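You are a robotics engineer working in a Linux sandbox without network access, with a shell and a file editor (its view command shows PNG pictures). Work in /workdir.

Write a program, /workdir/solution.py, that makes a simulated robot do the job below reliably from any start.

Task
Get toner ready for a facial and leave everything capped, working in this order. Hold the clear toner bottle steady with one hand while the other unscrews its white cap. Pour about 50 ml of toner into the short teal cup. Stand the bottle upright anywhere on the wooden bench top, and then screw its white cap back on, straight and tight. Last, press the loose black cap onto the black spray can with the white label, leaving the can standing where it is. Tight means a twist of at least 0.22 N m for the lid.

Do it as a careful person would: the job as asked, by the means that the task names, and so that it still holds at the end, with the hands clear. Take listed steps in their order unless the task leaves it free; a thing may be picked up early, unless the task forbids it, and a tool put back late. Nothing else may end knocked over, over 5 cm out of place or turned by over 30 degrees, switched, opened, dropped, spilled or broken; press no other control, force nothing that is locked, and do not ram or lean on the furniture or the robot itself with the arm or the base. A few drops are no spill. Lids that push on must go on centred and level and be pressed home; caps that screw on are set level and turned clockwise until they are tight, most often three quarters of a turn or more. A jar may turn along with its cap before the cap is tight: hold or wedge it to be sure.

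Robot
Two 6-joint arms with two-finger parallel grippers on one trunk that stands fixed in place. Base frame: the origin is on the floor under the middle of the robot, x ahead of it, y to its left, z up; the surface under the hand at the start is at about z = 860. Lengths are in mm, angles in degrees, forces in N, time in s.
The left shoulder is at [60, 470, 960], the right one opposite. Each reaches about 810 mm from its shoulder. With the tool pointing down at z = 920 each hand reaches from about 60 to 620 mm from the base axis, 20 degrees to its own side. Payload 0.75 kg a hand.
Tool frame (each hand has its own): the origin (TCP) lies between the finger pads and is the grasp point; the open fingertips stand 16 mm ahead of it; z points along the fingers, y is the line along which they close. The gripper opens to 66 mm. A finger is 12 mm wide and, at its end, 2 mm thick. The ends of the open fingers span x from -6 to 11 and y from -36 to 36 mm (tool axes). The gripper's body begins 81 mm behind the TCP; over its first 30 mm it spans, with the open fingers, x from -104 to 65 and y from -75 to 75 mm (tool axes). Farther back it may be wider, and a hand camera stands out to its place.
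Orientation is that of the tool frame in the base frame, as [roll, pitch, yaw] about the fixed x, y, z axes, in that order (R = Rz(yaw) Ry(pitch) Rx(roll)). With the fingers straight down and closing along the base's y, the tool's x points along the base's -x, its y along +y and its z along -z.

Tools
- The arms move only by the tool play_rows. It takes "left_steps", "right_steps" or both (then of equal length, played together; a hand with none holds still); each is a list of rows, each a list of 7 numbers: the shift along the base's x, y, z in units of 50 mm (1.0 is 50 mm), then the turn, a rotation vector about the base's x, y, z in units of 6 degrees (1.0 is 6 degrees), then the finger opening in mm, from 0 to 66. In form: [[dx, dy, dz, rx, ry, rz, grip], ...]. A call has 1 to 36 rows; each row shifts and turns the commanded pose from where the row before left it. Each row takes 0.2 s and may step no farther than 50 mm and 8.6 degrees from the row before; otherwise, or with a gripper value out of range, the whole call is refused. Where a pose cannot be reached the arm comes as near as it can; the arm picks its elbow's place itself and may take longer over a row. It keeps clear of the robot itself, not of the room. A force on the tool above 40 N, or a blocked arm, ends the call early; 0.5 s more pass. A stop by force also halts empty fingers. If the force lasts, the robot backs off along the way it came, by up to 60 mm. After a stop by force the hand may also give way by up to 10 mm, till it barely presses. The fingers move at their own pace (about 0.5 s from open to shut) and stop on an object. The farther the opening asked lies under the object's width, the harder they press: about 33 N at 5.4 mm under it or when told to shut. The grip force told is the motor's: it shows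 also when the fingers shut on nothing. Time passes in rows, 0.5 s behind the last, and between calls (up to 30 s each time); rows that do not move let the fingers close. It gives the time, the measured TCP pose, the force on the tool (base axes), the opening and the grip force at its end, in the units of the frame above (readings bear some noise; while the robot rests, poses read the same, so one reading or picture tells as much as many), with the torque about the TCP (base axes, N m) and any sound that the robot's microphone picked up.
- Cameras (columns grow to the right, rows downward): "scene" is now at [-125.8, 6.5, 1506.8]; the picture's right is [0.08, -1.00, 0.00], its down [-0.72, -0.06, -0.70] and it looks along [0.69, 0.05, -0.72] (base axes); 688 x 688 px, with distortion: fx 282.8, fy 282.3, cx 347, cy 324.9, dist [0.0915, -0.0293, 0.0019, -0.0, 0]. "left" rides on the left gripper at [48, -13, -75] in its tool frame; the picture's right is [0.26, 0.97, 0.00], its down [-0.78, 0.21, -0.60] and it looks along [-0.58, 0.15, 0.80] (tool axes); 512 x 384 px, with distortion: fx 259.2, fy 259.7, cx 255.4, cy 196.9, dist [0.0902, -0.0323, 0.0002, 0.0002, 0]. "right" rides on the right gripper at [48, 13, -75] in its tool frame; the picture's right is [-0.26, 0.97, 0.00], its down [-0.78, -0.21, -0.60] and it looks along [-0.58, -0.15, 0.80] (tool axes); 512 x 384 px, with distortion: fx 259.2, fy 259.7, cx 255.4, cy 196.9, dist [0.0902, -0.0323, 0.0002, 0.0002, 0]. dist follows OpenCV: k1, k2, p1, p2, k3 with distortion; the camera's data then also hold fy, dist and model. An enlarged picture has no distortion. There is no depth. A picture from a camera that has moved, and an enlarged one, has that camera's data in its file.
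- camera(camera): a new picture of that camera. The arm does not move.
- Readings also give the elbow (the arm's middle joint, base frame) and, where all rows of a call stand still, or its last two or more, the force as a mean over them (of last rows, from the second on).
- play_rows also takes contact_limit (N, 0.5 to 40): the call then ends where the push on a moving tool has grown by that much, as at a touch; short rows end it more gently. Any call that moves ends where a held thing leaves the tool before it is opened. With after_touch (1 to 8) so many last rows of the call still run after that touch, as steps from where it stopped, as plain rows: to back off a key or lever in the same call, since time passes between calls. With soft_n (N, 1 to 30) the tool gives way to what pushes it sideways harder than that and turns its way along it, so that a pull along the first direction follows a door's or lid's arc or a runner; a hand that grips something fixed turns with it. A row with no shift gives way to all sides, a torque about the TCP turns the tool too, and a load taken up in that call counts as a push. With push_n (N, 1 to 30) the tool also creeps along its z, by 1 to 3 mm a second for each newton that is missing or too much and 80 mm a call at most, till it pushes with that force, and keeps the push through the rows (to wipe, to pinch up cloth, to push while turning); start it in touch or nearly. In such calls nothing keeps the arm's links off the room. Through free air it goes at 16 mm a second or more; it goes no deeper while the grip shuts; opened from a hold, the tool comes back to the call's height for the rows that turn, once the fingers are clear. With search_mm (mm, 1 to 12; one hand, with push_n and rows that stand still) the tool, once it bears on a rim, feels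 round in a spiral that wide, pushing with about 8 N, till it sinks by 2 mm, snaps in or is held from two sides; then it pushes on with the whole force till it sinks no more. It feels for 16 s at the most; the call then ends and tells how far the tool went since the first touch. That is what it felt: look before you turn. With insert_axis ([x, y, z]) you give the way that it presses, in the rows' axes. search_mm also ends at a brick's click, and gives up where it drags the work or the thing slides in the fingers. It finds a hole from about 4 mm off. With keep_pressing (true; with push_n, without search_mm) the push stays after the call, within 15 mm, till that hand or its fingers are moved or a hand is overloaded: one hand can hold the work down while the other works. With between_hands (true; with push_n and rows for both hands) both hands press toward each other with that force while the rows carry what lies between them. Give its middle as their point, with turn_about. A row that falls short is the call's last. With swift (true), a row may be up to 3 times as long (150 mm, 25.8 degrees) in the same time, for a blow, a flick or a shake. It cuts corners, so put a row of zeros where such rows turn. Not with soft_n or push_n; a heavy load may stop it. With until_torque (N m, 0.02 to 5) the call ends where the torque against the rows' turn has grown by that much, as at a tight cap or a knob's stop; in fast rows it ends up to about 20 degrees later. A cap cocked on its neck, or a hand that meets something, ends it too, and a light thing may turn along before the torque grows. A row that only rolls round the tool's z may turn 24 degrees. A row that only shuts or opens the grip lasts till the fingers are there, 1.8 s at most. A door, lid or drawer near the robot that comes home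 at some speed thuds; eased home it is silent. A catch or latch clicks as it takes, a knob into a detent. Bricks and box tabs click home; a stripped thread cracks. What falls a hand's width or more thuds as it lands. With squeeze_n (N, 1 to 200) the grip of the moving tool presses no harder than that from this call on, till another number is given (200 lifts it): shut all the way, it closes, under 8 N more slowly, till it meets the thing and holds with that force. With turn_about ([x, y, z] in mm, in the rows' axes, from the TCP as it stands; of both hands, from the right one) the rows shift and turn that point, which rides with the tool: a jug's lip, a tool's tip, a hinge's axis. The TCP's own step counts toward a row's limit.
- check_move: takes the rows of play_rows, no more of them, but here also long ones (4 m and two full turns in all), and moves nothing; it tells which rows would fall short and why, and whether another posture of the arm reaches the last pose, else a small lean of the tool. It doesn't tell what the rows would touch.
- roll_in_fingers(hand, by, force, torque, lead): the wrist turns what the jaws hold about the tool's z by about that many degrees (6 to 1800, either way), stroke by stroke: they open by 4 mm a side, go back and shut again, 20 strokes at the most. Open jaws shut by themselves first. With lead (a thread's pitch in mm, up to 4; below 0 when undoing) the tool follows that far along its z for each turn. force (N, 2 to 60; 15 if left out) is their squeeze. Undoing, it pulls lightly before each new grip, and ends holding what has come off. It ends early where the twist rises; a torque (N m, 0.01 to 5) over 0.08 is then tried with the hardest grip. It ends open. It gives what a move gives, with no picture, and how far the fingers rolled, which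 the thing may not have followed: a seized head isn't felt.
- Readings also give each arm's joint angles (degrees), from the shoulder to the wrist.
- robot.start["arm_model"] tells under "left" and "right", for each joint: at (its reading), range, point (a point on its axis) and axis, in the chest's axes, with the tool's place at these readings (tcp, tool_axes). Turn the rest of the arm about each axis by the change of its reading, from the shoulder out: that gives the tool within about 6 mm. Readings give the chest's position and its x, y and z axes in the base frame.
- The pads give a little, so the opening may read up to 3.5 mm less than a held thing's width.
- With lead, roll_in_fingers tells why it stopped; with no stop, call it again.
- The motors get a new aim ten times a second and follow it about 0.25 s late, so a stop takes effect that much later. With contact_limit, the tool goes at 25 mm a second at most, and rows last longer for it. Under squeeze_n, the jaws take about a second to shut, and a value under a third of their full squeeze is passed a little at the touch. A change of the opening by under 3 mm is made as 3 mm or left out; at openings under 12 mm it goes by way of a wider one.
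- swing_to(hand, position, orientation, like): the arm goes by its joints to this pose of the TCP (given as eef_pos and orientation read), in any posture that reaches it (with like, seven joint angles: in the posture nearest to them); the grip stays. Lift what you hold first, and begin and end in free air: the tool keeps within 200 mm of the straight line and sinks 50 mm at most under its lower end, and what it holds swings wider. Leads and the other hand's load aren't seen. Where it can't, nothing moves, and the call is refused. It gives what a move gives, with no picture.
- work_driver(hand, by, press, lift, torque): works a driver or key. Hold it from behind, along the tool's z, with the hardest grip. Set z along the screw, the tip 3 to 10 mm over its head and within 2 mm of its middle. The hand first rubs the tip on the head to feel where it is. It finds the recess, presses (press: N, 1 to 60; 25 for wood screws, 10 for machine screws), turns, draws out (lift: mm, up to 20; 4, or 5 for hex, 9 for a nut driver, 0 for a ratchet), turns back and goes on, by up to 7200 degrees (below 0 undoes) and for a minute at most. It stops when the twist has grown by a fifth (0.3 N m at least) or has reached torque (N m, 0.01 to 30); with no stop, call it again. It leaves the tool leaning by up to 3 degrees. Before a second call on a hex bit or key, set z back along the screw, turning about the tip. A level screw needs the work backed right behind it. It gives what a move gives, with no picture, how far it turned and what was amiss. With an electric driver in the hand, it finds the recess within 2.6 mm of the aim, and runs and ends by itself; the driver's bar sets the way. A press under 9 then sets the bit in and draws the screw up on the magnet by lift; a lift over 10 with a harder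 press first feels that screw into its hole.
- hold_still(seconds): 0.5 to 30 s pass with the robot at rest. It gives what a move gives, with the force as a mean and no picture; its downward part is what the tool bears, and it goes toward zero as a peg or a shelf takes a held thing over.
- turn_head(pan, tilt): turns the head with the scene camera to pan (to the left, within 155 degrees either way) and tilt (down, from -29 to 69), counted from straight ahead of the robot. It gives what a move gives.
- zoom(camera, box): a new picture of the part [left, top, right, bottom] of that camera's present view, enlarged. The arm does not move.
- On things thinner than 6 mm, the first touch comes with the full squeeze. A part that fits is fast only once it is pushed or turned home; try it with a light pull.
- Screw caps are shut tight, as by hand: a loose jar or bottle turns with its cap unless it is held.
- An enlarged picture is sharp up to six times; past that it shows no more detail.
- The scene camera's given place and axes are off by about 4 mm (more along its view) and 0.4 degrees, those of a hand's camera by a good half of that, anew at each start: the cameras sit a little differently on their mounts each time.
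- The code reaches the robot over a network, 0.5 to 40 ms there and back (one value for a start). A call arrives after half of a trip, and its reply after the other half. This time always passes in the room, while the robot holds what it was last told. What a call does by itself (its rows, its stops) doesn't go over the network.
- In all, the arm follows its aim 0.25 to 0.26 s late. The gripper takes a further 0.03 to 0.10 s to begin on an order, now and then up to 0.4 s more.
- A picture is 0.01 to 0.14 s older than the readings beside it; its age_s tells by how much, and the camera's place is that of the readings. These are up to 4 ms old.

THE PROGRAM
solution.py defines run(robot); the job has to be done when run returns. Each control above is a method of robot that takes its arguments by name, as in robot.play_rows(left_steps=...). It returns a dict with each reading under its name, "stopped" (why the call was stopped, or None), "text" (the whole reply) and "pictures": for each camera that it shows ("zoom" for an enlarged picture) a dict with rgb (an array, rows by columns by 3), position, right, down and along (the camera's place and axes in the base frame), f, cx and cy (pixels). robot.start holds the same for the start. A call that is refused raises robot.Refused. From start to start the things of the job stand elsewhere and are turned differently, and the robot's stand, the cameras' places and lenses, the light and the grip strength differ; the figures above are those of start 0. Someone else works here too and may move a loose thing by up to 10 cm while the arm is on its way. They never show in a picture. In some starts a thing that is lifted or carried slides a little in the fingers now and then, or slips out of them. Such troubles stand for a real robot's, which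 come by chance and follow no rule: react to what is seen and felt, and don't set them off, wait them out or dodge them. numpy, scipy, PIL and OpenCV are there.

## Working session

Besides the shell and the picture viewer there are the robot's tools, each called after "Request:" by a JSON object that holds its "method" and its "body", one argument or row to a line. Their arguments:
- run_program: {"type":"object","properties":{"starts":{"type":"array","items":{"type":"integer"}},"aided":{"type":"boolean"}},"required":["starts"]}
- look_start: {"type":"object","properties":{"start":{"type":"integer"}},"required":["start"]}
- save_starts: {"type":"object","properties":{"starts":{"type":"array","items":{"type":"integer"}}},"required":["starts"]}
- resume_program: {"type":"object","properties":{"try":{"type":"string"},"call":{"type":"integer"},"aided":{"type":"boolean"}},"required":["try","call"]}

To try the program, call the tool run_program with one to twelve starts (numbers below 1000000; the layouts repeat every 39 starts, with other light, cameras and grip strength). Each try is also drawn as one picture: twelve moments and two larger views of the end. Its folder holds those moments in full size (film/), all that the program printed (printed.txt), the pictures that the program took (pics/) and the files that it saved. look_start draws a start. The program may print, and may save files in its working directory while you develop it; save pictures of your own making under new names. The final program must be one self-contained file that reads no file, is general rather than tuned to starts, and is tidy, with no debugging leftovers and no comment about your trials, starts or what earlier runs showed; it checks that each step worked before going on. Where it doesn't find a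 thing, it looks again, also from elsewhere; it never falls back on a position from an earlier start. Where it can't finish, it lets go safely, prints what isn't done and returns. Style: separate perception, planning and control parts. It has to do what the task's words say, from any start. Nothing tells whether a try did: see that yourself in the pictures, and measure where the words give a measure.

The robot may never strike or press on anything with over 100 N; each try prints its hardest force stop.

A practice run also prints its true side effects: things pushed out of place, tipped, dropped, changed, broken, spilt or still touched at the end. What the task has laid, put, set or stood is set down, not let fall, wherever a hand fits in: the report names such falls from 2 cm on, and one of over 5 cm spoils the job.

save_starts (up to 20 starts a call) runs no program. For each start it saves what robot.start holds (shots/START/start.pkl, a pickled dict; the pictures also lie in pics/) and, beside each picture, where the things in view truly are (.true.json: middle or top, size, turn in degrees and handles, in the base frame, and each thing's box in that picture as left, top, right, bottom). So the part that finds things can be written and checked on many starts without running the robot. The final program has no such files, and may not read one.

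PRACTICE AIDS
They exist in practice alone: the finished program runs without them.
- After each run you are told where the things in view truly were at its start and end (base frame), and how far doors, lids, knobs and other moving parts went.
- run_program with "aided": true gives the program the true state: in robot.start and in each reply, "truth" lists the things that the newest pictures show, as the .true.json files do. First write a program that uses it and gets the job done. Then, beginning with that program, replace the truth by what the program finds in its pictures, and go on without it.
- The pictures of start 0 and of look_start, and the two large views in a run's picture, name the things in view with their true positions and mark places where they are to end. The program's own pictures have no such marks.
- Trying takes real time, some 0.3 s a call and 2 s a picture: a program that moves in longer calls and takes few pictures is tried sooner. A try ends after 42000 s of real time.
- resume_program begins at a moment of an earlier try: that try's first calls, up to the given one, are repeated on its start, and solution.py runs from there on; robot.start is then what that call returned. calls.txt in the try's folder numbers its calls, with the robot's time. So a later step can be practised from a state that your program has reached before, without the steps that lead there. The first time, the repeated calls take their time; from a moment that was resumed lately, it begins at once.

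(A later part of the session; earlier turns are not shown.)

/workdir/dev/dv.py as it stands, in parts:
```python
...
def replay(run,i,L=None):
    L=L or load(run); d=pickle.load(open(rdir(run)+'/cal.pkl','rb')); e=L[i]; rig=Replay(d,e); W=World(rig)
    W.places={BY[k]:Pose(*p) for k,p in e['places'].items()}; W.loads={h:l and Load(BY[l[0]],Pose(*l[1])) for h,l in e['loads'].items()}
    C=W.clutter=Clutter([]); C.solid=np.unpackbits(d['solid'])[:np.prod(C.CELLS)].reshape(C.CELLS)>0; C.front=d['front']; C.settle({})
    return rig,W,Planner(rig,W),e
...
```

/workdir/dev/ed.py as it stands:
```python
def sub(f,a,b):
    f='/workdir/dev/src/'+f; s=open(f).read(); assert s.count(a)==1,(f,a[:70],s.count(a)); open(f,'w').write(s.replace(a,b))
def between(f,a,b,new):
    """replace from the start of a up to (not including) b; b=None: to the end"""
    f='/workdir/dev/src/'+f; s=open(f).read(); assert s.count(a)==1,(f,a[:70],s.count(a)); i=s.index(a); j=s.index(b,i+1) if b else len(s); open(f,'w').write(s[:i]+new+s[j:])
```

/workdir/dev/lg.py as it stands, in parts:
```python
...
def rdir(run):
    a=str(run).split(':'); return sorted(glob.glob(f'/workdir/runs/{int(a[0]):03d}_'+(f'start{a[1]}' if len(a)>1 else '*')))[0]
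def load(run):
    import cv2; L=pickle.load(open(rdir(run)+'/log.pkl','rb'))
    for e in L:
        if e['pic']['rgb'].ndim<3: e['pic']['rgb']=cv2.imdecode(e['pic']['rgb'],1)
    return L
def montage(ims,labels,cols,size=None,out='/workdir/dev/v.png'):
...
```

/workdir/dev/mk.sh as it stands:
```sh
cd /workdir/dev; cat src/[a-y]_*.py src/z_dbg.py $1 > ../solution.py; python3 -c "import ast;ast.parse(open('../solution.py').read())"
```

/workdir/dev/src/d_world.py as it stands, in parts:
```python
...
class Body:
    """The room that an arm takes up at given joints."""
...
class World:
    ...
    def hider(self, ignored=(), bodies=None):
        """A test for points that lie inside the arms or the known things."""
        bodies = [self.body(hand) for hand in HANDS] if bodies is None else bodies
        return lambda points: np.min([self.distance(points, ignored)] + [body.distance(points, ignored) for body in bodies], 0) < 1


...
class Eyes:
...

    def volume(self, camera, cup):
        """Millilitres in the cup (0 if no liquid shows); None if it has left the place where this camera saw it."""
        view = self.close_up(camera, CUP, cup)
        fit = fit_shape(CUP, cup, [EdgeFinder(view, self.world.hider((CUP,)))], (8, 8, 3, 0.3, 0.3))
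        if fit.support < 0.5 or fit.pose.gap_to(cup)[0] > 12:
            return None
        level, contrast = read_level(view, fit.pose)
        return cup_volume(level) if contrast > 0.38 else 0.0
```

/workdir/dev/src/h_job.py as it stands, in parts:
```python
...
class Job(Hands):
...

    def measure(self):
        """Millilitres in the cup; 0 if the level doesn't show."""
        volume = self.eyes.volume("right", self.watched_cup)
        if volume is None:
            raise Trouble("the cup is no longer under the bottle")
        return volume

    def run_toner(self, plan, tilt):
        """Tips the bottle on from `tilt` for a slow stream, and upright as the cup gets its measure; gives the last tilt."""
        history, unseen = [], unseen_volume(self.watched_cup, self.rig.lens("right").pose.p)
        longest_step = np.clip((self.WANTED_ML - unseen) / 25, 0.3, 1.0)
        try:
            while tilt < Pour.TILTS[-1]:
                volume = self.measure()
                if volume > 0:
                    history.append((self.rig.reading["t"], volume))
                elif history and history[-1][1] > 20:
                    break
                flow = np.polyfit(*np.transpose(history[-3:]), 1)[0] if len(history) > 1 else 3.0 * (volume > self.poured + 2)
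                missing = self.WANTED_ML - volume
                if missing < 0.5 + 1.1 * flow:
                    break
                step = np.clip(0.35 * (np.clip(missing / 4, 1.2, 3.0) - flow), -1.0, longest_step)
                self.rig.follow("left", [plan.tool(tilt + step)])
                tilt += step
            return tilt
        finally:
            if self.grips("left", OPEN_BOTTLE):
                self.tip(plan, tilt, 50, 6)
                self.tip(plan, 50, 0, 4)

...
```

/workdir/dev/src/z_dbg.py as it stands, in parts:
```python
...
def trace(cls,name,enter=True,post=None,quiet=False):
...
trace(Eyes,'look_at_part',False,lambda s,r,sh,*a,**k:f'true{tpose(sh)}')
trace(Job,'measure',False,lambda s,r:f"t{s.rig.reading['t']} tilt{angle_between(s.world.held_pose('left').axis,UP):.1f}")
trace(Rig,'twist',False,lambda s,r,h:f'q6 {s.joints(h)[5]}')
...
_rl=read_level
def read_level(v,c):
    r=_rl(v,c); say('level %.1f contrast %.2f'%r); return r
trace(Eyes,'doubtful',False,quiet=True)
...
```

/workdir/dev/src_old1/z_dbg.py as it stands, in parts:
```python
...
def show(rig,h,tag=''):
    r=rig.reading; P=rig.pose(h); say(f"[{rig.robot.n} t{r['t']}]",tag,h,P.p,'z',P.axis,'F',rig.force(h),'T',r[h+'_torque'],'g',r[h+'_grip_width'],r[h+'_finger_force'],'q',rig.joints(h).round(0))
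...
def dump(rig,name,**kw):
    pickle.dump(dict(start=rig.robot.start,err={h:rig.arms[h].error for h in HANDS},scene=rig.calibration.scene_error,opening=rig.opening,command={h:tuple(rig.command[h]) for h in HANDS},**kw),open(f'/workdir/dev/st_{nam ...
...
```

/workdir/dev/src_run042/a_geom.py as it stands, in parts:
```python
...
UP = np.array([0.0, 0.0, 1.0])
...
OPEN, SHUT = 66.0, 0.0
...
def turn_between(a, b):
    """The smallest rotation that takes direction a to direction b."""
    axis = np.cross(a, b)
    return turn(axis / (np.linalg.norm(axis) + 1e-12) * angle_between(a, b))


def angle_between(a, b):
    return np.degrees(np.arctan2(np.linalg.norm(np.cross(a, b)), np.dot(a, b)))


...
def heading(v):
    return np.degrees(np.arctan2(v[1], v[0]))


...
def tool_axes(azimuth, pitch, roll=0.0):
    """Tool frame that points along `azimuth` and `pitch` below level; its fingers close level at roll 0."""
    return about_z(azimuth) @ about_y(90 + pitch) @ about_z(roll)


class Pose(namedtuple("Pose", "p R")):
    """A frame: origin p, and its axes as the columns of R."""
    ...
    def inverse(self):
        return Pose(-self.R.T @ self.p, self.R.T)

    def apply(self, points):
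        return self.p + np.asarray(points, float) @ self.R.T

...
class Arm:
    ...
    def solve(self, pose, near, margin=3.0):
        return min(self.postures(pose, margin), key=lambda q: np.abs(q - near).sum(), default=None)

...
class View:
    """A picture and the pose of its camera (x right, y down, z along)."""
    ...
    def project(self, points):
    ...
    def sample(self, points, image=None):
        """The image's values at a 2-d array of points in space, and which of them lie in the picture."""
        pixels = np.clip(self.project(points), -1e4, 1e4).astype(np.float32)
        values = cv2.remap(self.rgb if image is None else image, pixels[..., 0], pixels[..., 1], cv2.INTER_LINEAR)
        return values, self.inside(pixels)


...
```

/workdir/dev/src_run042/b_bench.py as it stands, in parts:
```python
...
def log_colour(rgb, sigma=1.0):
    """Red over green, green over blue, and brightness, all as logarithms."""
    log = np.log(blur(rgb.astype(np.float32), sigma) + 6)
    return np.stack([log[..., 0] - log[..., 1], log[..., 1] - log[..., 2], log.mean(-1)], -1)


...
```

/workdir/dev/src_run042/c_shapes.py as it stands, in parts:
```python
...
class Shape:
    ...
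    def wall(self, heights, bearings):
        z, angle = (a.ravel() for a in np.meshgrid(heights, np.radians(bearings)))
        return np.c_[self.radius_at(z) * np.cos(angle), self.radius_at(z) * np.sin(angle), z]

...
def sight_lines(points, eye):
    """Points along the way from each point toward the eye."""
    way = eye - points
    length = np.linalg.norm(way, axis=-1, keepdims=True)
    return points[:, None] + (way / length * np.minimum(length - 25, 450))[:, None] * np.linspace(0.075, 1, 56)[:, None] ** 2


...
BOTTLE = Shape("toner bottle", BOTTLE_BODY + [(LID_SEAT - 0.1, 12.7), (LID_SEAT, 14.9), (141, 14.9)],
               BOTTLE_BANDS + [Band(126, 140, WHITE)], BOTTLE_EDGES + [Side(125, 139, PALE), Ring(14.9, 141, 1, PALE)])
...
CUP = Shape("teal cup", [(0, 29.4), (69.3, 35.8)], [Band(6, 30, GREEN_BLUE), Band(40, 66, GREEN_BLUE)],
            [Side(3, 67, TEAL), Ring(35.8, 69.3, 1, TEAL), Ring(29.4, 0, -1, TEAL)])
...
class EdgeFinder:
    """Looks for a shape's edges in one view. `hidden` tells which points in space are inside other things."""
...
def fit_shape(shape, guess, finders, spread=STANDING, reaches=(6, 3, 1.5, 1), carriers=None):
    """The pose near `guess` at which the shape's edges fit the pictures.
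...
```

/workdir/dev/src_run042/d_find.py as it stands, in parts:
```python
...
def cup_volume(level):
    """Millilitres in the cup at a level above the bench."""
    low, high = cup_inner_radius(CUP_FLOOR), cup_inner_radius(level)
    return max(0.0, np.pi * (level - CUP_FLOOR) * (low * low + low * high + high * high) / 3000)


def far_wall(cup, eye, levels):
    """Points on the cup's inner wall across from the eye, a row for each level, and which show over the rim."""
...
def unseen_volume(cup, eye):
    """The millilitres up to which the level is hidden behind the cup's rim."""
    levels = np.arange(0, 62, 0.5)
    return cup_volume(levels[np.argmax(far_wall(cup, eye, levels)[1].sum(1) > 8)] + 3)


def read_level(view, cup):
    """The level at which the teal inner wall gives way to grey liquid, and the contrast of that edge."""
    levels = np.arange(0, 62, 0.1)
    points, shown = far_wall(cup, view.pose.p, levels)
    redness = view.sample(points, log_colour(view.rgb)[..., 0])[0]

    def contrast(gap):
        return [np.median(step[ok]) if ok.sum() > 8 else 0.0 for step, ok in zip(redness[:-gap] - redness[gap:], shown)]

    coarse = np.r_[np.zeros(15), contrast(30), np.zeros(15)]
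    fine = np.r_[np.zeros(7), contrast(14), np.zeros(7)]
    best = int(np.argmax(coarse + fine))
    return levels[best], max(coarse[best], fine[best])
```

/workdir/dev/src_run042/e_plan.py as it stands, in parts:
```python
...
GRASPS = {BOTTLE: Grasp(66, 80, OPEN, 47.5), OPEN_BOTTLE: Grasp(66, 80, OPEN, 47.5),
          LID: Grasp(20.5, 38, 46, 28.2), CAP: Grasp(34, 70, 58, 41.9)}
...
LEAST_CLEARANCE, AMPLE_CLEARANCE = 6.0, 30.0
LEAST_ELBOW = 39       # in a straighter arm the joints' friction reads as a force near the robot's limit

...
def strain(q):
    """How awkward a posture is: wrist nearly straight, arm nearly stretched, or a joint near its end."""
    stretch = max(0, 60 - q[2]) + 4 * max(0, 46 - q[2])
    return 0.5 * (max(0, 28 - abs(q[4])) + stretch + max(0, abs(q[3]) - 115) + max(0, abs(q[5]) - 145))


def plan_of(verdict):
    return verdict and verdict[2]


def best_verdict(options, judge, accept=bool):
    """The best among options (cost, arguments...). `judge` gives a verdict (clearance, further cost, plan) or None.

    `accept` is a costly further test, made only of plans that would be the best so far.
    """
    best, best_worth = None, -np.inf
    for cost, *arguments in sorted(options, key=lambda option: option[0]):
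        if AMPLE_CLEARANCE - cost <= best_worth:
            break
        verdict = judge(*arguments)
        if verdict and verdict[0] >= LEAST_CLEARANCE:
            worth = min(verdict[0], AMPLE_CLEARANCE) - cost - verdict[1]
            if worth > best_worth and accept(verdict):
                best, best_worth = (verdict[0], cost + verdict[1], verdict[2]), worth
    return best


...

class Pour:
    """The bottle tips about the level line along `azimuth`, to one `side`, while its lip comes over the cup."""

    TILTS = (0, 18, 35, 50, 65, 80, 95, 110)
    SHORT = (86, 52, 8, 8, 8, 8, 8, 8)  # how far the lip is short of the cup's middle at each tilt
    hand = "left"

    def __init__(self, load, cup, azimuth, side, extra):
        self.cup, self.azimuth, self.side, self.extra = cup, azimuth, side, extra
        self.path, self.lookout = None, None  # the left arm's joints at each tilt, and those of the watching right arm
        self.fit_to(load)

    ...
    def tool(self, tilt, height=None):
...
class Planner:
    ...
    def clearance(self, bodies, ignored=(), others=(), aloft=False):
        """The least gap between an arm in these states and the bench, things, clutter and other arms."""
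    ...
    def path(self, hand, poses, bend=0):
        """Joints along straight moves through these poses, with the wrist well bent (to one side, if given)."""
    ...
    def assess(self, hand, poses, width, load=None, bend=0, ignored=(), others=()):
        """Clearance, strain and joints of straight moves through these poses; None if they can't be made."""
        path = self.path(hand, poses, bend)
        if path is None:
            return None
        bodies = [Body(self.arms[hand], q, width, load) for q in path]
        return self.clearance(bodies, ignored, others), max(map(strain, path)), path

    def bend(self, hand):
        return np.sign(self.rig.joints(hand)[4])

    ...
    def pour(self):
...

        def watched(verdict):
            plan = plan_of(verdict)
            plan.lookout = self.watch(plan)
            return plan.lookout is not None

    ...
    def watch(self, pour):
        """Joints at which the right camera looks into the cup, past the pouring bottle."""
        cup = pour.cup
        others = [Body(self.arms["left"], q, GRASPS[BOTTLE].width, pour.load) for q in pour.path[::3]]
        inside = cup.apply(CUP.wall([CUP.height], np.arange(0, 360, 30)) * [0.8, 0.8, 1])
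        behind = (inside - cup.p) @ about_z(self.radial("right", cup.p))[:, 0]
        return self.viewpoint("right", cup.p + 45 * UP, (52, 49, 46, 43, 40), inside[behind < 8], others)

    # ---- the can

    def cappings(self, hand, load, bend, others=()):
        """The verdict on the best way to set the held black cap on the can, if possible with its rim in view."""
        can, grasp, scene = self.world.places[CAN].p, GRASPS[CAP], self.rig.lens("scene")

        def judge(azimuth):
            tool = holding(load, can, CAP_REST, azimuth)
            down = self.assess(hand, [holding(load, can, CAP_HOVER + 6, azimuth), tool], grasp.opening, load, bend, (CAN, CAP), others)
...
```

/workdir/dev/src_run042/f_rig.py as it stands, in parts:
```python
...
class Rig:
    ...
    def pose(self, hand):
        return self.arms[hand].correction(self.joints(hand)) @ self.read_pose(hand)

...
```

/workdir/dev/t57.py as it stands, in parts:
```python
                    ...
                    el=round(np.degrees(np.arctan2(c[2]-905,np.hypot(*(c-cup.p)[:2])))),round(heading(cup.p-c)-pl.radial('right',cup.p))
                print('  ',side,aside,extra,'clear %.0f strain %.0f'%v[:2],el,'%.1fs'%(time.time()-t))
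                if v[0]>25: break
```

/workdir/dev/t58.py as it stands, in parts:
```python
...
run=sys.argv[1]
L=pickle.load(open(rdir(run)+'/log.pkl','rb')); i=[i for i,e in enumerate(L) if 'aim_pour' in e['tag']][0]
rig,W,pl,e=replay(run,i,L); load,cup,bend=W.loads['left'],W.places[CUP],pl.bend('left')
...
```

```bash
cd /workdir/dev; grep -n "viewpoint\|accept" src/*.py | cut -c1-140; python3 - <<'E'
from ed import *
between('e_plan.py','def best_verdict(','class Pour:','''def best_verdict(options, judge, review=None):
    """The best among options (cost, arguments...). `judge` gives a verdict (clearance, further cost, plan) or None.

    `review` is a slow test of plans that would be the best so far; it gives yet another cost.
    """
    best, best_worth = None, -np.inf
    for cost, *arguments in sorted(options, key=lambda option: option[0]):
        if AMPLE_CLEARANCE - cost <= best_worth:
            break
        verdict = judge(*arguments)
        if verdict and verdict[0] >= LEAST_CLEARANCE:
            worth = min(verdict[0], AMPLE_CLEARANCE) - cost - verdict[1]
            if review and worth > best_worth:
                worth -= review(verdict[2])
            if worth > best_worth:
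                best, best_worth = (verdict[0], cost + verdict[1], verdict[2]), worth
    return best


def best_of(options, judge, review=None):
    return plan_of(best_verdict(options, judge, review))


''')
sub('e_plan.py','''        self.path, self.lookout = None, None  # the left arm's joints at each tilt, and those of the watching right arm
''','''        self.path, self.lookout = None, None  # the left arm's joints along the way, and those of the watching right arm
''')
between('e_plan.py','        def watched(verdict):','    # ---- the can','''        def review(plan):
            plan.lookout, eye = self.watch(plan) or (None, None)
            return np.inf if eye is None else 0.7 * max(0, unseen_volume(cup, eye) - 15)

        return best_of([(0.08 * abs(aside) + 12 * (side < 0) + 0.5 * extra, self.radial("left", cup.p) + aside, side, extra)
                        for aside in range(-90, 91, 10) for side in (1, -1) for extra in (0, 20, 45)], judge, review)

    def watch(self, pour):
        """The joints at which the right camera looks steeply into the cup, past the pouring bottle, and its place."""
        arm, lens, cup = self.arms["right"], self.rig.lens("right"), pour.cup
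        mount, target, radial = self.rig.pose("right").inverse() @ lens.pose, cup.p + 45 * UP, self.radial("right", cup.p)
        rays = lens.rays([(lens.centre[0], row) for row in (90, 190, 270, 330)]) @ lens.pose.R
        others = [Body(self.arms["left"], q, GRASPS[BOTTLE].width, pour.load) for q in pour.path[::3]]
        mouth = cup.p + CUP.wall([CUP.height], radial + np.arange(90, 271, 30)) * [0.8, 0.8, 1]

        def seen(eye, bodies):
            return 1 - self.world.hider((CUP,), bodies)(sight_lines(mouth, eye)).any(1).mean()

        def aim(eye, ray, spin):
            sight = tool_axes(heading(target - eye), angle_between(target - eye, UP) - 90, spin)
            camera = Pose(eye, sight @ turn_between(mount.R @ ray, UP) @ mount.R)
            q = arm.solve(camera @ mount.inverse(), np.zeros(6), margin=8)
            if q is None or abs(q[4]) < 14 or q[2] < LEAST_ELBOW + 7:
                return None
            body = Body(arm, q, OPEN)
            return seen(eye, [body]) > 0.8 and (self.clearance([body], (), others) - 25, strain(q), (q, eye))

        def judge(eye):
            share = np.linalg.norm(eye - arm.shoulder) < CAMERA_REACH and seen(eye, others)
            verdict = share > 0.6 and best_verdict([(k + 0.02 * abs(spin), eye, ray, spin) for k, ray in enumerate(rays)
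                                                    for spin in (-150, -110, -60, 0, 60, 110, 150, 180)], aim)
            return verdict and (verdict[0], verdict[1] + 40 * (1 - share), verdict[2])

        return best_of([(1.5 * (52 - elevation) + 0.35 * max(0, 47 - elevation) ** 2 + 0.02 * distance + 0.1 * abs(aside),
                         target - distance * tool_axes(radial + aside, elevation)[:, 2])
                        for elevation in (52, 49, 47, 45.5, 44, 42.5, 41) for distance in range(260, 661, 80)
                        for aside in (-35, -20, -10, 0, 10, 20, 35)], judge)

''')
sub('e_plan.py','''LEAST_ELBOW = 39 ''','''CAMERA_REACH = 712     # the farthest that a hand's camera gets from its shoulder
LEAST_ELBOW = 39 ''')
E
grep -n "def tool_axes" -A6 src/a_geom.py; grep -n "def angle_between" -A3 src/a_geom.py
cat > t59.py <<'E'
from dv import *
import sys,time
for run in sys.argv[1:]:
    L=pickle.load(open(rdir(run)+'/log.pkl','rb')); i=[i for i,e in enumerate(L) if 'aim_pour' in e['tag']][0]
    rig,W,pl,e=replay(run,i,L); load,cup,bend=W.loads['left'],W.places[CUP],pl.bend('left')
    t=time.time(); p=pl.pour(); t=time.time()-t
    q,c=pl.watch(p); v=pl.assess('left',[p.tool(t) for t in Pour.TILTS],47.5,load,bend,(CUP,))
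    print(run,'side',p.side,'aside %.0f'%(p.azimuth-pl.radial('left',cup.p)),'extra',p.extra,'clear %.0f'%v[0],'| el',round(np.degrees(np.arctan2(c[2]-905,np.hypot(*(c-cup.p)[:2])))),'aside',round(heading(cup.p-c)-pl.radial('right',cup.p)),'d',round(np.linalg.norm(c-cup.p)),'unseen',round(unseen_volume(cup,c)),q.round(),'%.0fs'%t,flush=True)
E
(python3 t59.py 42:24 42:23 41:18 42:26 42:30 34:6 34:9 34:3 & python3 t59.py 42:14 42:19 42:21 42:25 42:27 42:28 42:29 41:13 41:20 34:12 34:2; wait)
```

```text
src/e_plan.py:52:def best_verdict(options, judge, accept=bool):
src/e_plan.py:55:    `accept` is a costly further test, made only of plans that would be the best so far.
src/e_plan.py:64:            if worth > best_worth and accept(verdict):
src/e_plan.py:69:def best_of(options, judge, accept=bool):
src/e_plan.py:70:    return plan_of(best_verdict(options, judge, accept))
src/e_plan.py:360:    def viewpoint(self, hand, target, elevations, points, others):
src/e_plan.py:387:        return self.viewpoint("right", cup.p + 45 * UP, (52, 49, 46, 43, 40), inside[behind < 8], others)
81:def tool_axes(azimuth, pitch, roll=0.0):
82-    """Tool frame that points along `azimuth` and `pitch` below level; its fingers close level at roll 0."""
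83-    return about_z(azimuth) @ about_y(90 + pitch) @ about_z(roll)
84-
85-
86-class Pose(namedtuple("Pose", "p R")):
87-    """A frame: origin p, and its axes as the columns of R."""
54:def angle_between(a, b):
55-    return np.degrees(np.arctan2(np.linalg.norm(np.cross(a, b)), np.dot(a, b)))
56-
57-
42:14 side 1 aside 0 extra 0 clear 24 | el 52 aside 0 d 456 unseen 0 [ 54.  25.  61.  32.  27. 129.] 0s
42:24 side 1 aside 30 extra 0 clear 15 | el 45 aside 10 d 693 unseen 19 [  54.   15.   54.  -46.   30. -120.] 1s
42:19 side 1 aside 0 extra 0 clear 28 | el 45 aside 0 d 693 unseen 19 [ 63.  14.  53.  18.  35. 136.] 2s
42:23 side 1 aside 40 extra 0 clear 25 | el 45 aside 20 d 613 unseen 19 [ 38.  25.  54. -95. -27. -83.] 2s
42:21 side 1 aside -30 extra 0 clear 20 | el 49 aside 0 d 535 unseen 0 [ 68.  22.  58.  31.  30. 131.] 1s
42:25 side 1 aside 0 extra 0 clear 28 | el 52 aside 0 d 297 unseen 0 [57. 29. 58. 24. 61. 42.] 0s
42:27 side 1 aside 0 extra 0 clear 24 | el 52 aside 0 d 376 unseen 0 [ 65.  28.  59.  10.  39. 139.] 0s
41:18 side 1 aside 50 extra 0 clear 24 | el 47 aside 10 d 534 unseen 10 [55. 28. 58. 99. 36. 62.] 2s
42:28 side 1 aside 0 extra 0 clear 28 | el 45 aside 0 d 613 unseen 19 [ 57.  20.  56.  29.  29. 127.] 1s
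42:26 side 1 aside 20 extra 0 clear 24 | el 41 aside 10 d 690 unseen 40 [  59.   23.   52.  -56.   29. -103.] 2s
42:30 side 1 aside 20 extra 0 clear 28 | el 45 aside 0 d 693 unseen 19 [ 63.  23.  48.  49.  24. 111.] 1s
42:29 side 1 aside 10 extra 0 clear 24 | el 45 aside 0 d 613 unseen 19 [ 56.  20.  57.  27.  29. 125.] 2s
34:6 side 1 aside 10 extra 0 clear 24 | el 44 aside 0 d 692 unseen 26 [ 55.  21.  47.  19.  36. 134.] 1s
41:13 side 1 aside 0 extra 0 clear 28 | el 45 aside 0 d 613 unseen 19 [ 59.  21.  54.  30.  29. 134.] 2s
34:9 side 1 aside 20 extra 0 clear 24 | el 45 aside 0 d 693 unseen 19 [ 53.  23.  47.  51.  22. 110.] 1s
41:20 side 1 aside 0 extra 0 clear 28 | el 47 aside 0 d 614 unseen 12 [ 58.  19.  56.  22.  29. 132.] 1s
34:3 side 1 aside 20 extra 0 clear 28 | el 44 aside 0 d 692 unseen 26 [ 58.  13.  58.  22.  31. 132.] 1s
34:12 side 1 aside -10 extra 0 clear 24 | el 45 aside 0 d 613 unseen 19 [ 69.  18.  59.  27.  28. 126.] 2s
34:2 side 1 aside 0 extra 0 clear 28 | el 47 aside 0 d 614 unseen 12 [ 66.  18.  57.  23.  31. 129.] 0s
```

```bash
cd /workdir/dev; grep -E "watch|pour\(\) ->" ../runs/042_start26/dbg.txt | cut -c1-200; python3 t58.py 42:26 "[(1,0),(1,10),(1,20),(1,30)]" 2>&1 | sed 's/np.float64//g; s/np.int64//' | tail -12
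```

```text
    L60 watch(pour az-1 side1 h[160, 151, 171, 143, 128, 95, 92, 92] q[-16.  16. 131. -26. -52.  14.]) -> [ 56.9  20.7  48.8  28.1  34.2 134.3]  
    L60 watch(pour az-11 side1 h[160, 151, 171, 143, 128, 95, 92, 92] q[-21.  20. 124. -44. -54.  25.]) -> [ 56.9  20.7  48.8  28.1  34.2 134.3]  
    L60 watch(pour az9 side1 h[160, 151, 171, 143, 128, 95, 92, 92] q[-11.  14. 136.  -5. -52.   3.]) -> [ 56.9  20.7  48.8  28.1  34.2 134.3]  
    L60 watch(pour az19 side1 h[160, 151, 171, 143, 128, 95, 92, 92] q[ -3.  12. 138.  17. -55.  -8.]) -> [ 56.9  20.7  48.8  28.1  34.2 134.3]  
   L60 pour() -> pour az19 side1 h[160, 151, 171, 143, 128, 95, 92, 92] q[ -3.  12. 138.  17. -55.  -8.]  
-25 ((38), 740, 2, 110) [ 85.  23.  46. -17.  27. 147.] R 704 unseen 54 seen [(0.71), (0.57), (0.29), (0.0)]
-20 ((41), 760, 3, 150) [ 86.  24.  46.  87. -26.  62.] R 707 unseen 41 seen [(0.86), (0.57), (0.43), (0.14)]
-15 ((43), 740, 3, 150) [ 78.  22.  48.  97. -14.  58.] R 709 unseen 31 seen [(1.0), (0.71), (0.57), (0.29)]
-10 ((44), 720, 2, 150) [ 71.  19.  48. 156. -15.   3.] R 708 unseen 26 seen [(1.0), (0.71), (0.57), (0.43)]
-5 ((45), 780, 3, 150) [ 64.  15.  48.  33.  14. 130.] R 709 unseen 22 seen [(1.0), (1.0), (0.71), (0.43)]
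0 ((45), 740, 3, 150) [56. 20. 46. 76. 21. 92.] R 707 unseen 22 seen [(1.0), (1.0), (0.71), (0.57)]
5 ((44), 720, 2, 180) [  58.   16.   52.  -12.   17. -166.] R 699 unseen 26 seen [(1.0), (1.0), (1.0), (0.57)]
10 ((44), 720, 2, 180) [  51.   19.   48. -148.  -15.  -27.] R 708 unseen 26 seen [(1.0), (1.0), (1.0), (0.71)]
15 ((43), 740, 3, 180) [ 44.  22.  47. -88. -14. -82.] R 709 unseen 31 seen [(1.0), (1.0), (1.0), (1.0)]
20 ((41), 760, 3, -150) [  43.   20.   46.   -7.   16. -149.] R 707 unseen 41 seen [(1.0), (1.0), (1.0), (1.0)]
25 ((38), 700, 2, -150) [  38.   26.   47. -127.  -16.  -24.] R 708 unseen 54 seen [(1.0), (1.0), (1.0), (1.0)]
```

```bash
cd /workdir/dev; sed -i 's/for distance in range(260, 661, 80)/for distance in range(260, 741, 80)/' src/e_plan.py; (python3 t59.py 42:24 42:23 42:26 42:30 & python3 t59.py 34:6 34:9 34:3 42:19; wait)
cat > t60.py <<'E'
from dv import *
import sys
M=pickle.load(open('meas.pkl','rb')); ims=[];lab=[]
def unwrap(e):
    v=View(dict(e['pic'],rgb=cv2.imdecode(e['pic']['rgb'],1)),Pose(*e['pose']))
    cup=fit_shape(CUP,Pose(*e['cup']),[EdgeFinder(v)],(10,10,3,1,1),reaches=(16,8,4,2,1)).pose
    return v,cup
if __name__=='__main__':
  for a in sys.argv[1:]:
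    run,k=a.split('@'); e=M[run][int(k)]; v,cup=unwrap(e)
    c=v.project(cup.apply([0,0,69])); s=v.focal[0]/np.linalg.norm(cup.p-v.pose.p); z=150/(40*s)
    im=cv2.warpAffine(v.rgb,np.array([[z,0,150-z*c[0]],[0,z,150-z*c[1]]]),(300,300),flags=cv2.INTER_CUBIC)
    l,con=read_level(v,cup); ims.append(im); lab.append(f'{a} {cup_volume(l):.0f}ml c{con:.2f} t{e["tilt"]:.0f}')
  montage(ims,lab,5)
E
python3 t60.py 042:26@-14 042:26@-9 042:26@-6 042:26@-3 042:26@-1 042:19@-20 042:19@-12 042:19@-7 042:19@-3 042:19@-1 042:23@-20 042:23@-10 042:23@-5 042:23@-3 042:23@-1 042:27@-22 042:27@-18 042:27@-12 042:27@-4 042:27@-1
```

```text
42:24 side 1 aside 30 extra 0 clear 15 | el 45 aside 10 d 693 unseen 19 [  54.   15.   54.  -46.   30. -120.] 1s
34:6 side 1 aside 10 extra 0 clear 24 | el 44 aside 0 d 772 unseen 26 [ 54.  12.  57.  47.  24. 108.] 2s
34:9 side 1 aside 20 extra 0 clear 24 | el 45 aside 0 d 773 unseen 20 [ 52.  14.  48.  41.  28. 121.] 1s
42:23 side 1 aside 40 extra 0 clear 25 | el 45 aside 20 d 613 unseen 19 [ 38.  25.  54. -95. -27. -83.] 2s
34:3 side 1 aside 20 extra 0 clear 28 | el 44 aside 0 d 692 unseen 26 [ 58.  13.  58.  22.  31. 132.] 1s
42:26 side 1 aside 20 extra 0 clear 24 | el 42 aside 10 d 771 unseen 34 [  58.   17.   47.  -37.   36. -124.] 2s
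42:30 side 1 aside 0 extra 0 clear 28 | el 45 aside 0 d 773 unseen 20 [ 62.  14.  50.  39.  29. 123.] 1s
42:19 side 1 aside 0 extra 0 clear 28 | el 45 aside 0 d 693 unseen 19 [ 63.  14.  53.  18.  35. 136.] 3s
```

View /workdir/dev/v.png

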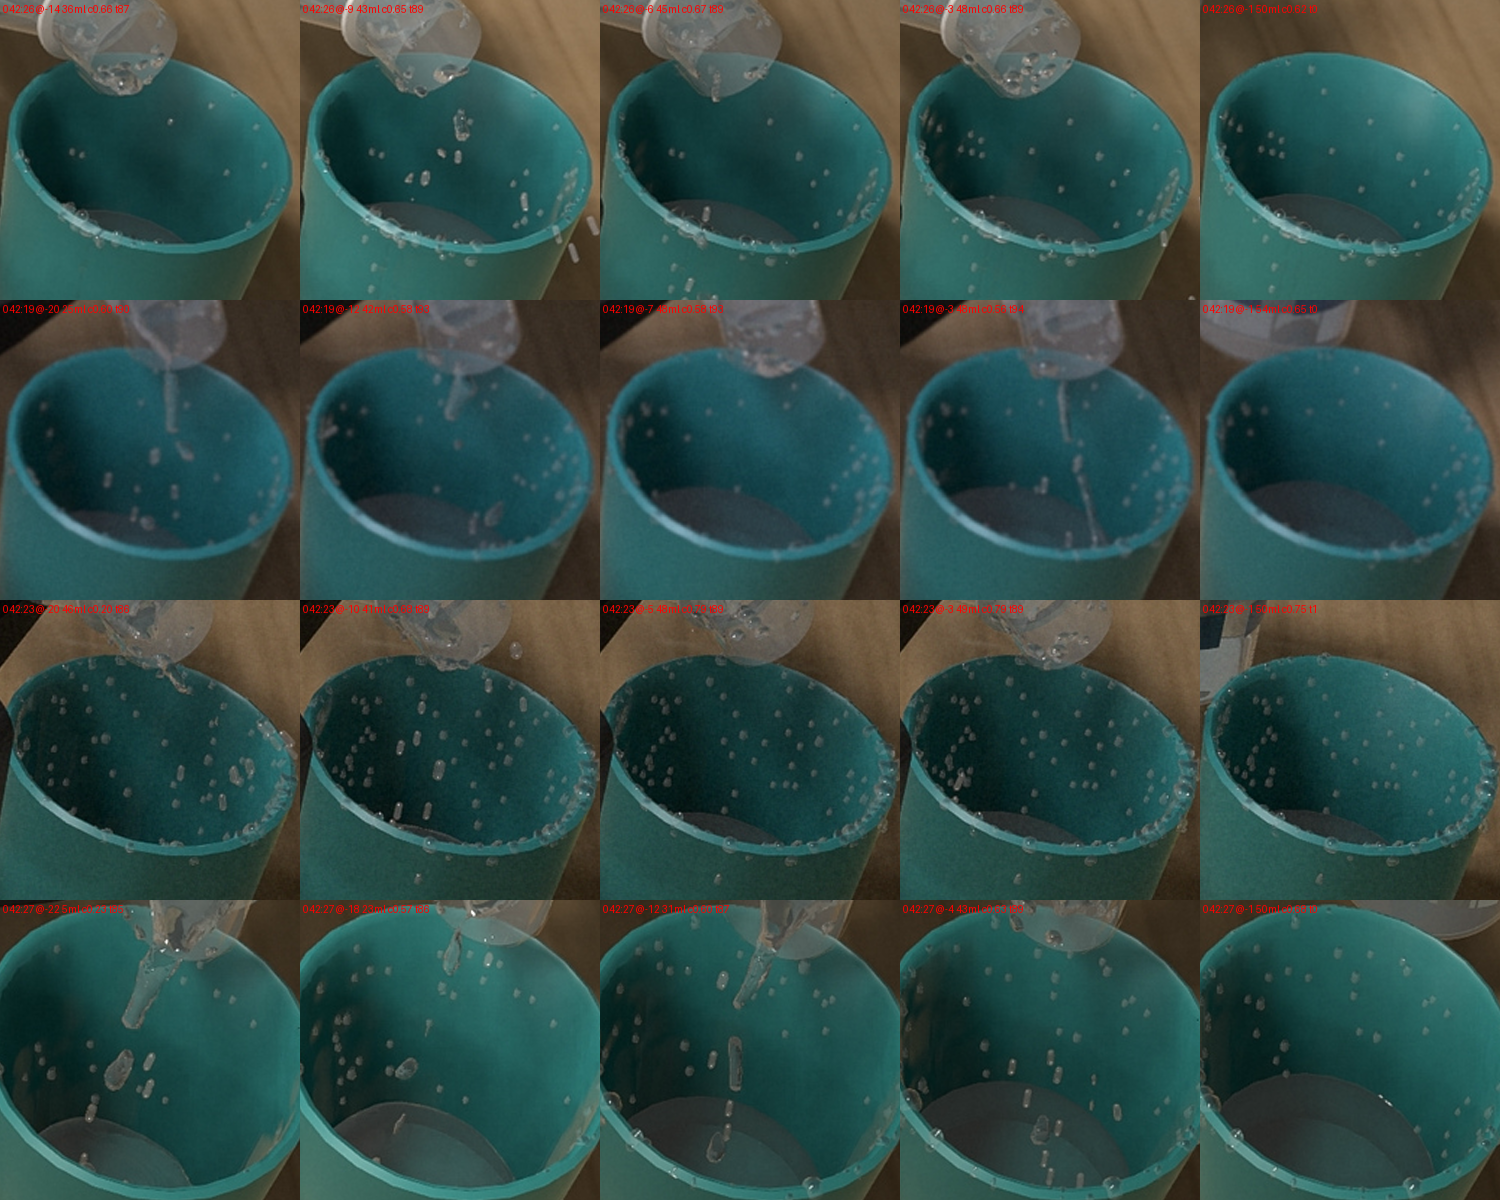

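```bash
cd /workdir/dev; cat > t61.py <<'E'
from t60 import *
import sys
keys=sorted(M); part=int(sys.argv[1]); out={}
for run in keys[part::2]:
    R=[]
    for e in M[run]:
        if 5<e['tilt']<72: continue
        v,cup=unwrap(e); levels=np.arange(0,62,.1); pts,shown=far_wall(cup,v.pose.p,levels)
        R.append((e['i'],e['t'],e['tilt'],v.sample(pts,log_colour(v.rgb)[...,0])[0].astype(np.float16),shown))
    out[run]=R
pickle.dump(out,open(f'unw{part}.pkl','wb'))
E
python3 t61.py 0 & python3 t61.py 1; wait
cat > t62.py <<'E'
from dv import *
import sys
U={**pickle.load(open('unw0.pkl','rb')),**pickle.load(open('unw1.pkl','rb'))}
levels=np.arange(0,62,.1)
def old(red,shown):
    c=lambda g:[np.median(s[ok]) if ok.sum()>8 else 0 for s,ok in zip(red[:-g]-red[g:],shown)]
    co=np.r_[np.zeros(15),c(30),np.zeros(15)]; f=np.r_[np.zeros(7),c(14),np.zeros(7)]; b=int(np.argmax(co+f)); return levels[b],max(co[b],f[b])
def new(red,shown,pc=25,least=11):
    c=lambda g:[np.percentile(s[ok],pc) if ok.sum()>least else 0 for s,ok in zip(red[:-g]-red[g:],shown)]
    co=np.r_[np.zeros(15),c(30),np.zeros(15)]; f=np.r_[np.zeros(7),c(14),np.zeros(7)]; b=int(np.argmax(co+f)); return levels[b],max(co[b],f[b])
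res={}
for run in sorted(U)[int(sys.argv[1])::2]:
    res[run]=[(i,t,tilt,*old(r.astype(float),s),*new(r.astype(float),s)) for i,t,tilt,r,s in U[run]]
pickle.dump(res,open(f'res{sys.argv[1]}.pkl','wb'))
E
python3 t62.py 0 & python3 t62.py 1; wait
cat > t63.py <<'E'
from dv import *
import sys
R={**pickle.load(open('res0.pkl','rb')),**pickle.load(open('res1.pkl','rb'))}
for run in sys.argv[1:]:
    print(run,' '.join('%.0f/%.0f:%.0f/%.0f'%(cup_volume(r[3]),r[4]*100,cup_volume(r[5]),r[6]*100) for r in R[run] if max(r[4],r[6])>.2))
E
python3 t63.py 042:24 042:23 041:23 042:19 042:26 042:27 042:25 | cut -c1-1100
```

```text
042:24 44/24:44/5 45/40:45/8 45/33:47/7 46/31:43/11 44/31:45/22 45/45:44/21 45/25:47/10 45/28:47/12 41/22:43/2 42/27:47/13 53/21:51/4 40/28:43/6 40/25:42/11 40/31:42/13 40/47:42/25 40/23:42/7 41/53:43/25 41/47:43/39 41/47:58/17 58/38:57/14 57/48:56/13
042:23 41/25:44/4 43/22:43/12 43/27:47/9 46/20:43/7 41/28:44/12 41/40:43/18 41/63:43/44 41/66:43/61 41/68:43/52 41/82:43/74 44/69:44/64 46/79:46/70 46/73:46/40 48/79:48/76 48/76:48/72 49/79:49/72 49/80:49/75 50/75:49/69
041:23 39/27:41/7 39/31:41/8 48/64:47/54 55/75:55/70
042:19 10/30:10/7 10/27:10/2 11/48:12/35 20/60:20/51 19/50:20/43 25/62:25/56 25/60:24/54 25/62:25/58 25/63:24/59 25/60:26/52 29/61:29/43 33/61:33/53 36/60:36/57 36/59:36/56 36/64:36/57 37/61:36/58 38/58:38/53 42/58:42/52 44/60:44/51 45/56:46/50 46/58:46/55 46/59:46/55 48/58:48/53 46/59:46/56 47/60:46/56 48/56:47/50 48/56:49/42 52/58:52/51 54/65:53/59
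042:26 30/31:31/11 25/21:27/3 24/23:24/3 24/32:28/4 24/63:26/33 31/64:31/58 36/60:35/37 36/63:37/58 36/66:36/61 36/66:37/63 35/64:35/52 38/68:38/65 41/67:41/64 42/66:42/63 43/65:43/63 44/67:43/64 45/72:44/67 45/67:45/66 46/69:46/65 47/72:47/67 48/66:48/59 49/65:49/60 50/62:50/60
042:27 0/24:0/18 0/23:0/19 0/23:0/16 0/22:0/18 0/21:0/18 0/26:0/17 0/24:0/17 0/23:0/17 0/20:0/17 0/23:0/19 0/22:0/16 0/25:0/17 5/23:4/5 13/55:13/47 15/52:15/48 20/60:21/46 23/57:24/48 29/57:28/51 26/55:26/49 30/59:30/52 29/58:29/52 29/59:29/46 31/60:31/53 34/61:34/50 37/58:37/49 40/61:41/55 41/62:42/56 42/64:42/58 42/64:42/58 43/63:42/59 43/63:43/58 46/62:46/57 48/63:48/60 50/68:51/64
042:25 0/24:0/17 0/23:0/18 0/26:0/20 0/21:0/18 0/24:0/19 0/22:0/16 0/26:0/21 0/22:0/18 0/27:0/22 0/25:0/18 0/25:0/20 0/23:0/17 0/28:0/20 0/31:0/21 0/20:0/13 0/34:1/21 8/50:10/18 18/52:17/38 15/39:20/7 20/56:20/46 20/56:20/40 21/63:21/56 22/66:22/59 23/62:23/54 24/58:24/50 28/50:29/32 36/55:35/46 37/58:37/45 37/62:37/56 41/65:41/60 41/63:41/58 41/66:41/58 40/65:39/58 41/67:40/58 43/69:42/60 45/65:45/59 49/64:49/57 50/68:50/62
```

```bash
cd /workdir/dev; python3 - <<'E'
from dv import *
R={**pickle.load(open('res0.pkl','rb')),**pickle.load(open('res1.pkl','rb'))}
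for run in sorted(R):
    r=np.array(R[run]); ok=r[:,6]>.3; v=np.array([cup_volume(l) for l in r[:,5]])
    if not ok.any(): print(run,'none'); continue
    k=np.flatnonzero(ok); drops=[(round(v[a]),round(v[b])) for a,b in zip(k,k[1:]) if v[b]<v[a]-3]
    lost=[(round(cup_volume(r[j,3])),round(r[j,6],2)) for j in range(k[0],len(r)) if not ok[j]]
    print(run,'first %.0f'%v[k[0]],'last %.1f c%.2f (old %.1f)'%(v[-1],r[-1,6],cup_volume(r[-1,3])),'maxfalse %.2f'%(r[:max(k[0]-1,1),6].max()),'drops',drops,'lost',np.array(lost).tolist())
E
```

```text
034:1 first 14 last 52.0 c0.55 (old 52.3) maxfalse 0.13 drops [] lost [[20.0, 0.2]]
034:11 first 12 last 49.4 c0.56 (old 49.6) maxfalse 0.01 drops [] lost []
034:12 first 11 last 52.5 c0.67 (old 53.1) maxfalse 0.00 drops [(18, 14)] lost [[26.0, 0.11]]
034:2 first 17 last 49.6 c0.58 (old 49.9) maxfalse 0.16 drops [] lost []
034:3 first 28 last 49.9 c0.58 (old 50.2) maxfalse 0.09 drops [] lost []
034:4 first 3 last 54.7 c0.58 (old 54.7) maxfalse 0.14 drops [(42, 38)] lost [[5.0, 0.24], [11.0, 0.26], [15.0, 0.22], [23.0, 0.3], [26.0, 0.28], [37.0, 0.11]]
034:5 first 11 last 53.1 c0.61 (old 53.1) maxfalse 0.19 drops [] lost [[13.0, 0.28], [23.0, 0.23]]
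034:6 first 29 last 52.3 c0.62 (old 52.3) maxfalse 0.19 drops [] lost [[35.0, 0.26]]
034:7 first 20 last 53.6 c0.54 (old 53.9) maxfalse 0.21 drops [] lost [[16.0, 0.25], [37.0, 0.02]]
034:8 first 2 last 50.7 c0.66 (old 50.4) maxfalse 0.09 drops [] lost [[2.0, 0.21], [13.0, 0.21], [19.0, 0.21]]
034:9 first 27 last 51.7 c0.54 (old 51.7) maxfalse 0.00 drops [] lost [[33.0, 0.19]]
041:10 first 10 last 53.9 c0.69 (old 53.9) maxfalse 0.15 drops [] lost []
041:13 first 12 last 50.4 c0.62 (old 50.7) maxfalse 0.04 drops [] lost []
041:15 first 10 last 52.3 c0.61 (old 52.3) maxfalse 0.16 drops [(30, 25)] lost [[22.0, 0.08]]
041:16 first 7 last 51.2 c0.57 (old 50.9) maxfalse 0.14 drops [] lost [[9.0, 0.27], [11.0, 0.27]]
041:17 first 12 last 51.5 c0.56 (old 51.5) maxfalse 0.18 drops [(26, 23)] lost []
041:18 first 31 last 52.3 c0.73 (old 52.5) maxfalse 0.03 drops [] lost []
041:19 first 17 last 51.5 c0.59 (old 51.5) maxfalse 0.08 drops [] lost []
041:20 first 13 last 52.8 c0.59 (old 52.5) maxfalse 0.02 drops [(30, 25)] lost [[13.0, 0.26], [49.0, 0.28]]
041:22 none
041:23 first 47 last 54.7 c0.70 (old 54.7) maxfalse 0.07 drops [] lost []
042:14 first 11 last 51.5 c0.56 (old 51.5) maxfalse 0.15 drops [(25, 19)] lost [[21.0, 0.1]]
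042:19 first 12 last 53.3 c0.59 (old 53.9) maxfalse 0.07 drops [] lost []
042:21 first 5 last 50.7 c0.59 (old 50.4) maxfalse 0.21 drops [] lost [[11.0, 0.07], [26.0, 0.3]]
042:22 first 9 last 49.9 c0.59 (old 50.7) maxfalse 0.20 drops [(27, 23)] lost [[9.0, 0.05]]
042:23 first 43 last 49.4 c0.69 (old 49.6) maxfalse 0.12 drops [] lost []
042:24 first 43 last 55.7 c0.13 (old 57.3) maxfalse 0.25 drops [] lost [[41.0, 0.17], [58.0, 0.14], [57.0, 0.13]]
042:25 first 17 last 49.9 c0.62 (old 50.2) maxfalse 0.22 drops [] lost [[15.0, 0.07]]
042:26 first 26 last 50.2 c0.60 (old 49.9) maxfalse 0.11 drops [] lost []
042:27 first 13 last 50.7 c0.64 (old 50.4) maxfalse 0.19 drops [] lost []
042:28 first 13 last 50.2 c0.70 (old 50.4) maxfalse 0.01 drops [] lost [[38.0, 0.29], [44.0, 0.28]]
042:29 first 22 last 50.2 c0.64 (old 50.4) maxfalse 0.05 drops [] lost []
042:30 first 27 last 49.9 c0.54 (old 50.2) maxfalse 0.03 drops [] lost []
```

```bash
cd /workdir/dev; python3 - <<'E'
from ed import *
between('d_find.py','def read_level(','    coarse = ','''def read_level(view, cup, covered):
    """The level at which the teal inner wall gives way to grey liquid, and the contrast of that edge.

    Drops and the stream may hide `covered` percent of the edge; the more is allowed, the likelier drops pass for it.
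    """
    levels = np.arange(0, 62, 0.1)
    points, shown = far_wall(cup, view.pose.p, levels)
    redness = view.sample(points, log_colour(view.rgb)[..., 0])[0]

    def contrast(gap):
        return [np.percentile(step[ok], covered) if ok.sum() > 8 else 0.0 for step, ok in zip(redness[:-gap] - redness[gap:], shown)]

''')
sub('d_world.py','def volume(self, camera, cup):','def volume(self, camera, cup, covered):')
sub('d_world.py','read_level(view, fit.pose)','read_level(view, fit.pose, covered)')
sub('h_job.py','''    def measure(self):
        """Millilitres in the cup; 0 if the level doesn't show."""
        volume = self.eyes.volume("right", self.watched_cup)''','''    def measure(self, running=False):
        """Millilitres in the cup; 0 if the level doesn't show."""
        volume = self.eyes.volume("right", self.watched_cup, covered=50 if running else 25)''')
sub('h_job.py','''                volume = self.measure()
                if volume > 0:''','''                volume = self.measure(running=True)
                if volume > 0:''')
sub('h_job.py','if missing < 0.5 + 1.1 * flow:','if missing < 1.2 + 1.1 * flow:')
sub('z_dbg.py','''def read_level(v,c):
    r=_rl(v,c);''','''def read_level(v,c,k):
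    r=_rl(v,c,k);''')
sub('z_dbg.py',"trace(Job,'measure',False,lambda s,r:","trace(Job,'measure',False,lambda s,r,**k:")
E
sh mk.sh e0.py; python3 -c "import ast;ast.parse(open('/workdir/solution.py').read())"
```

```text
(no output)
```

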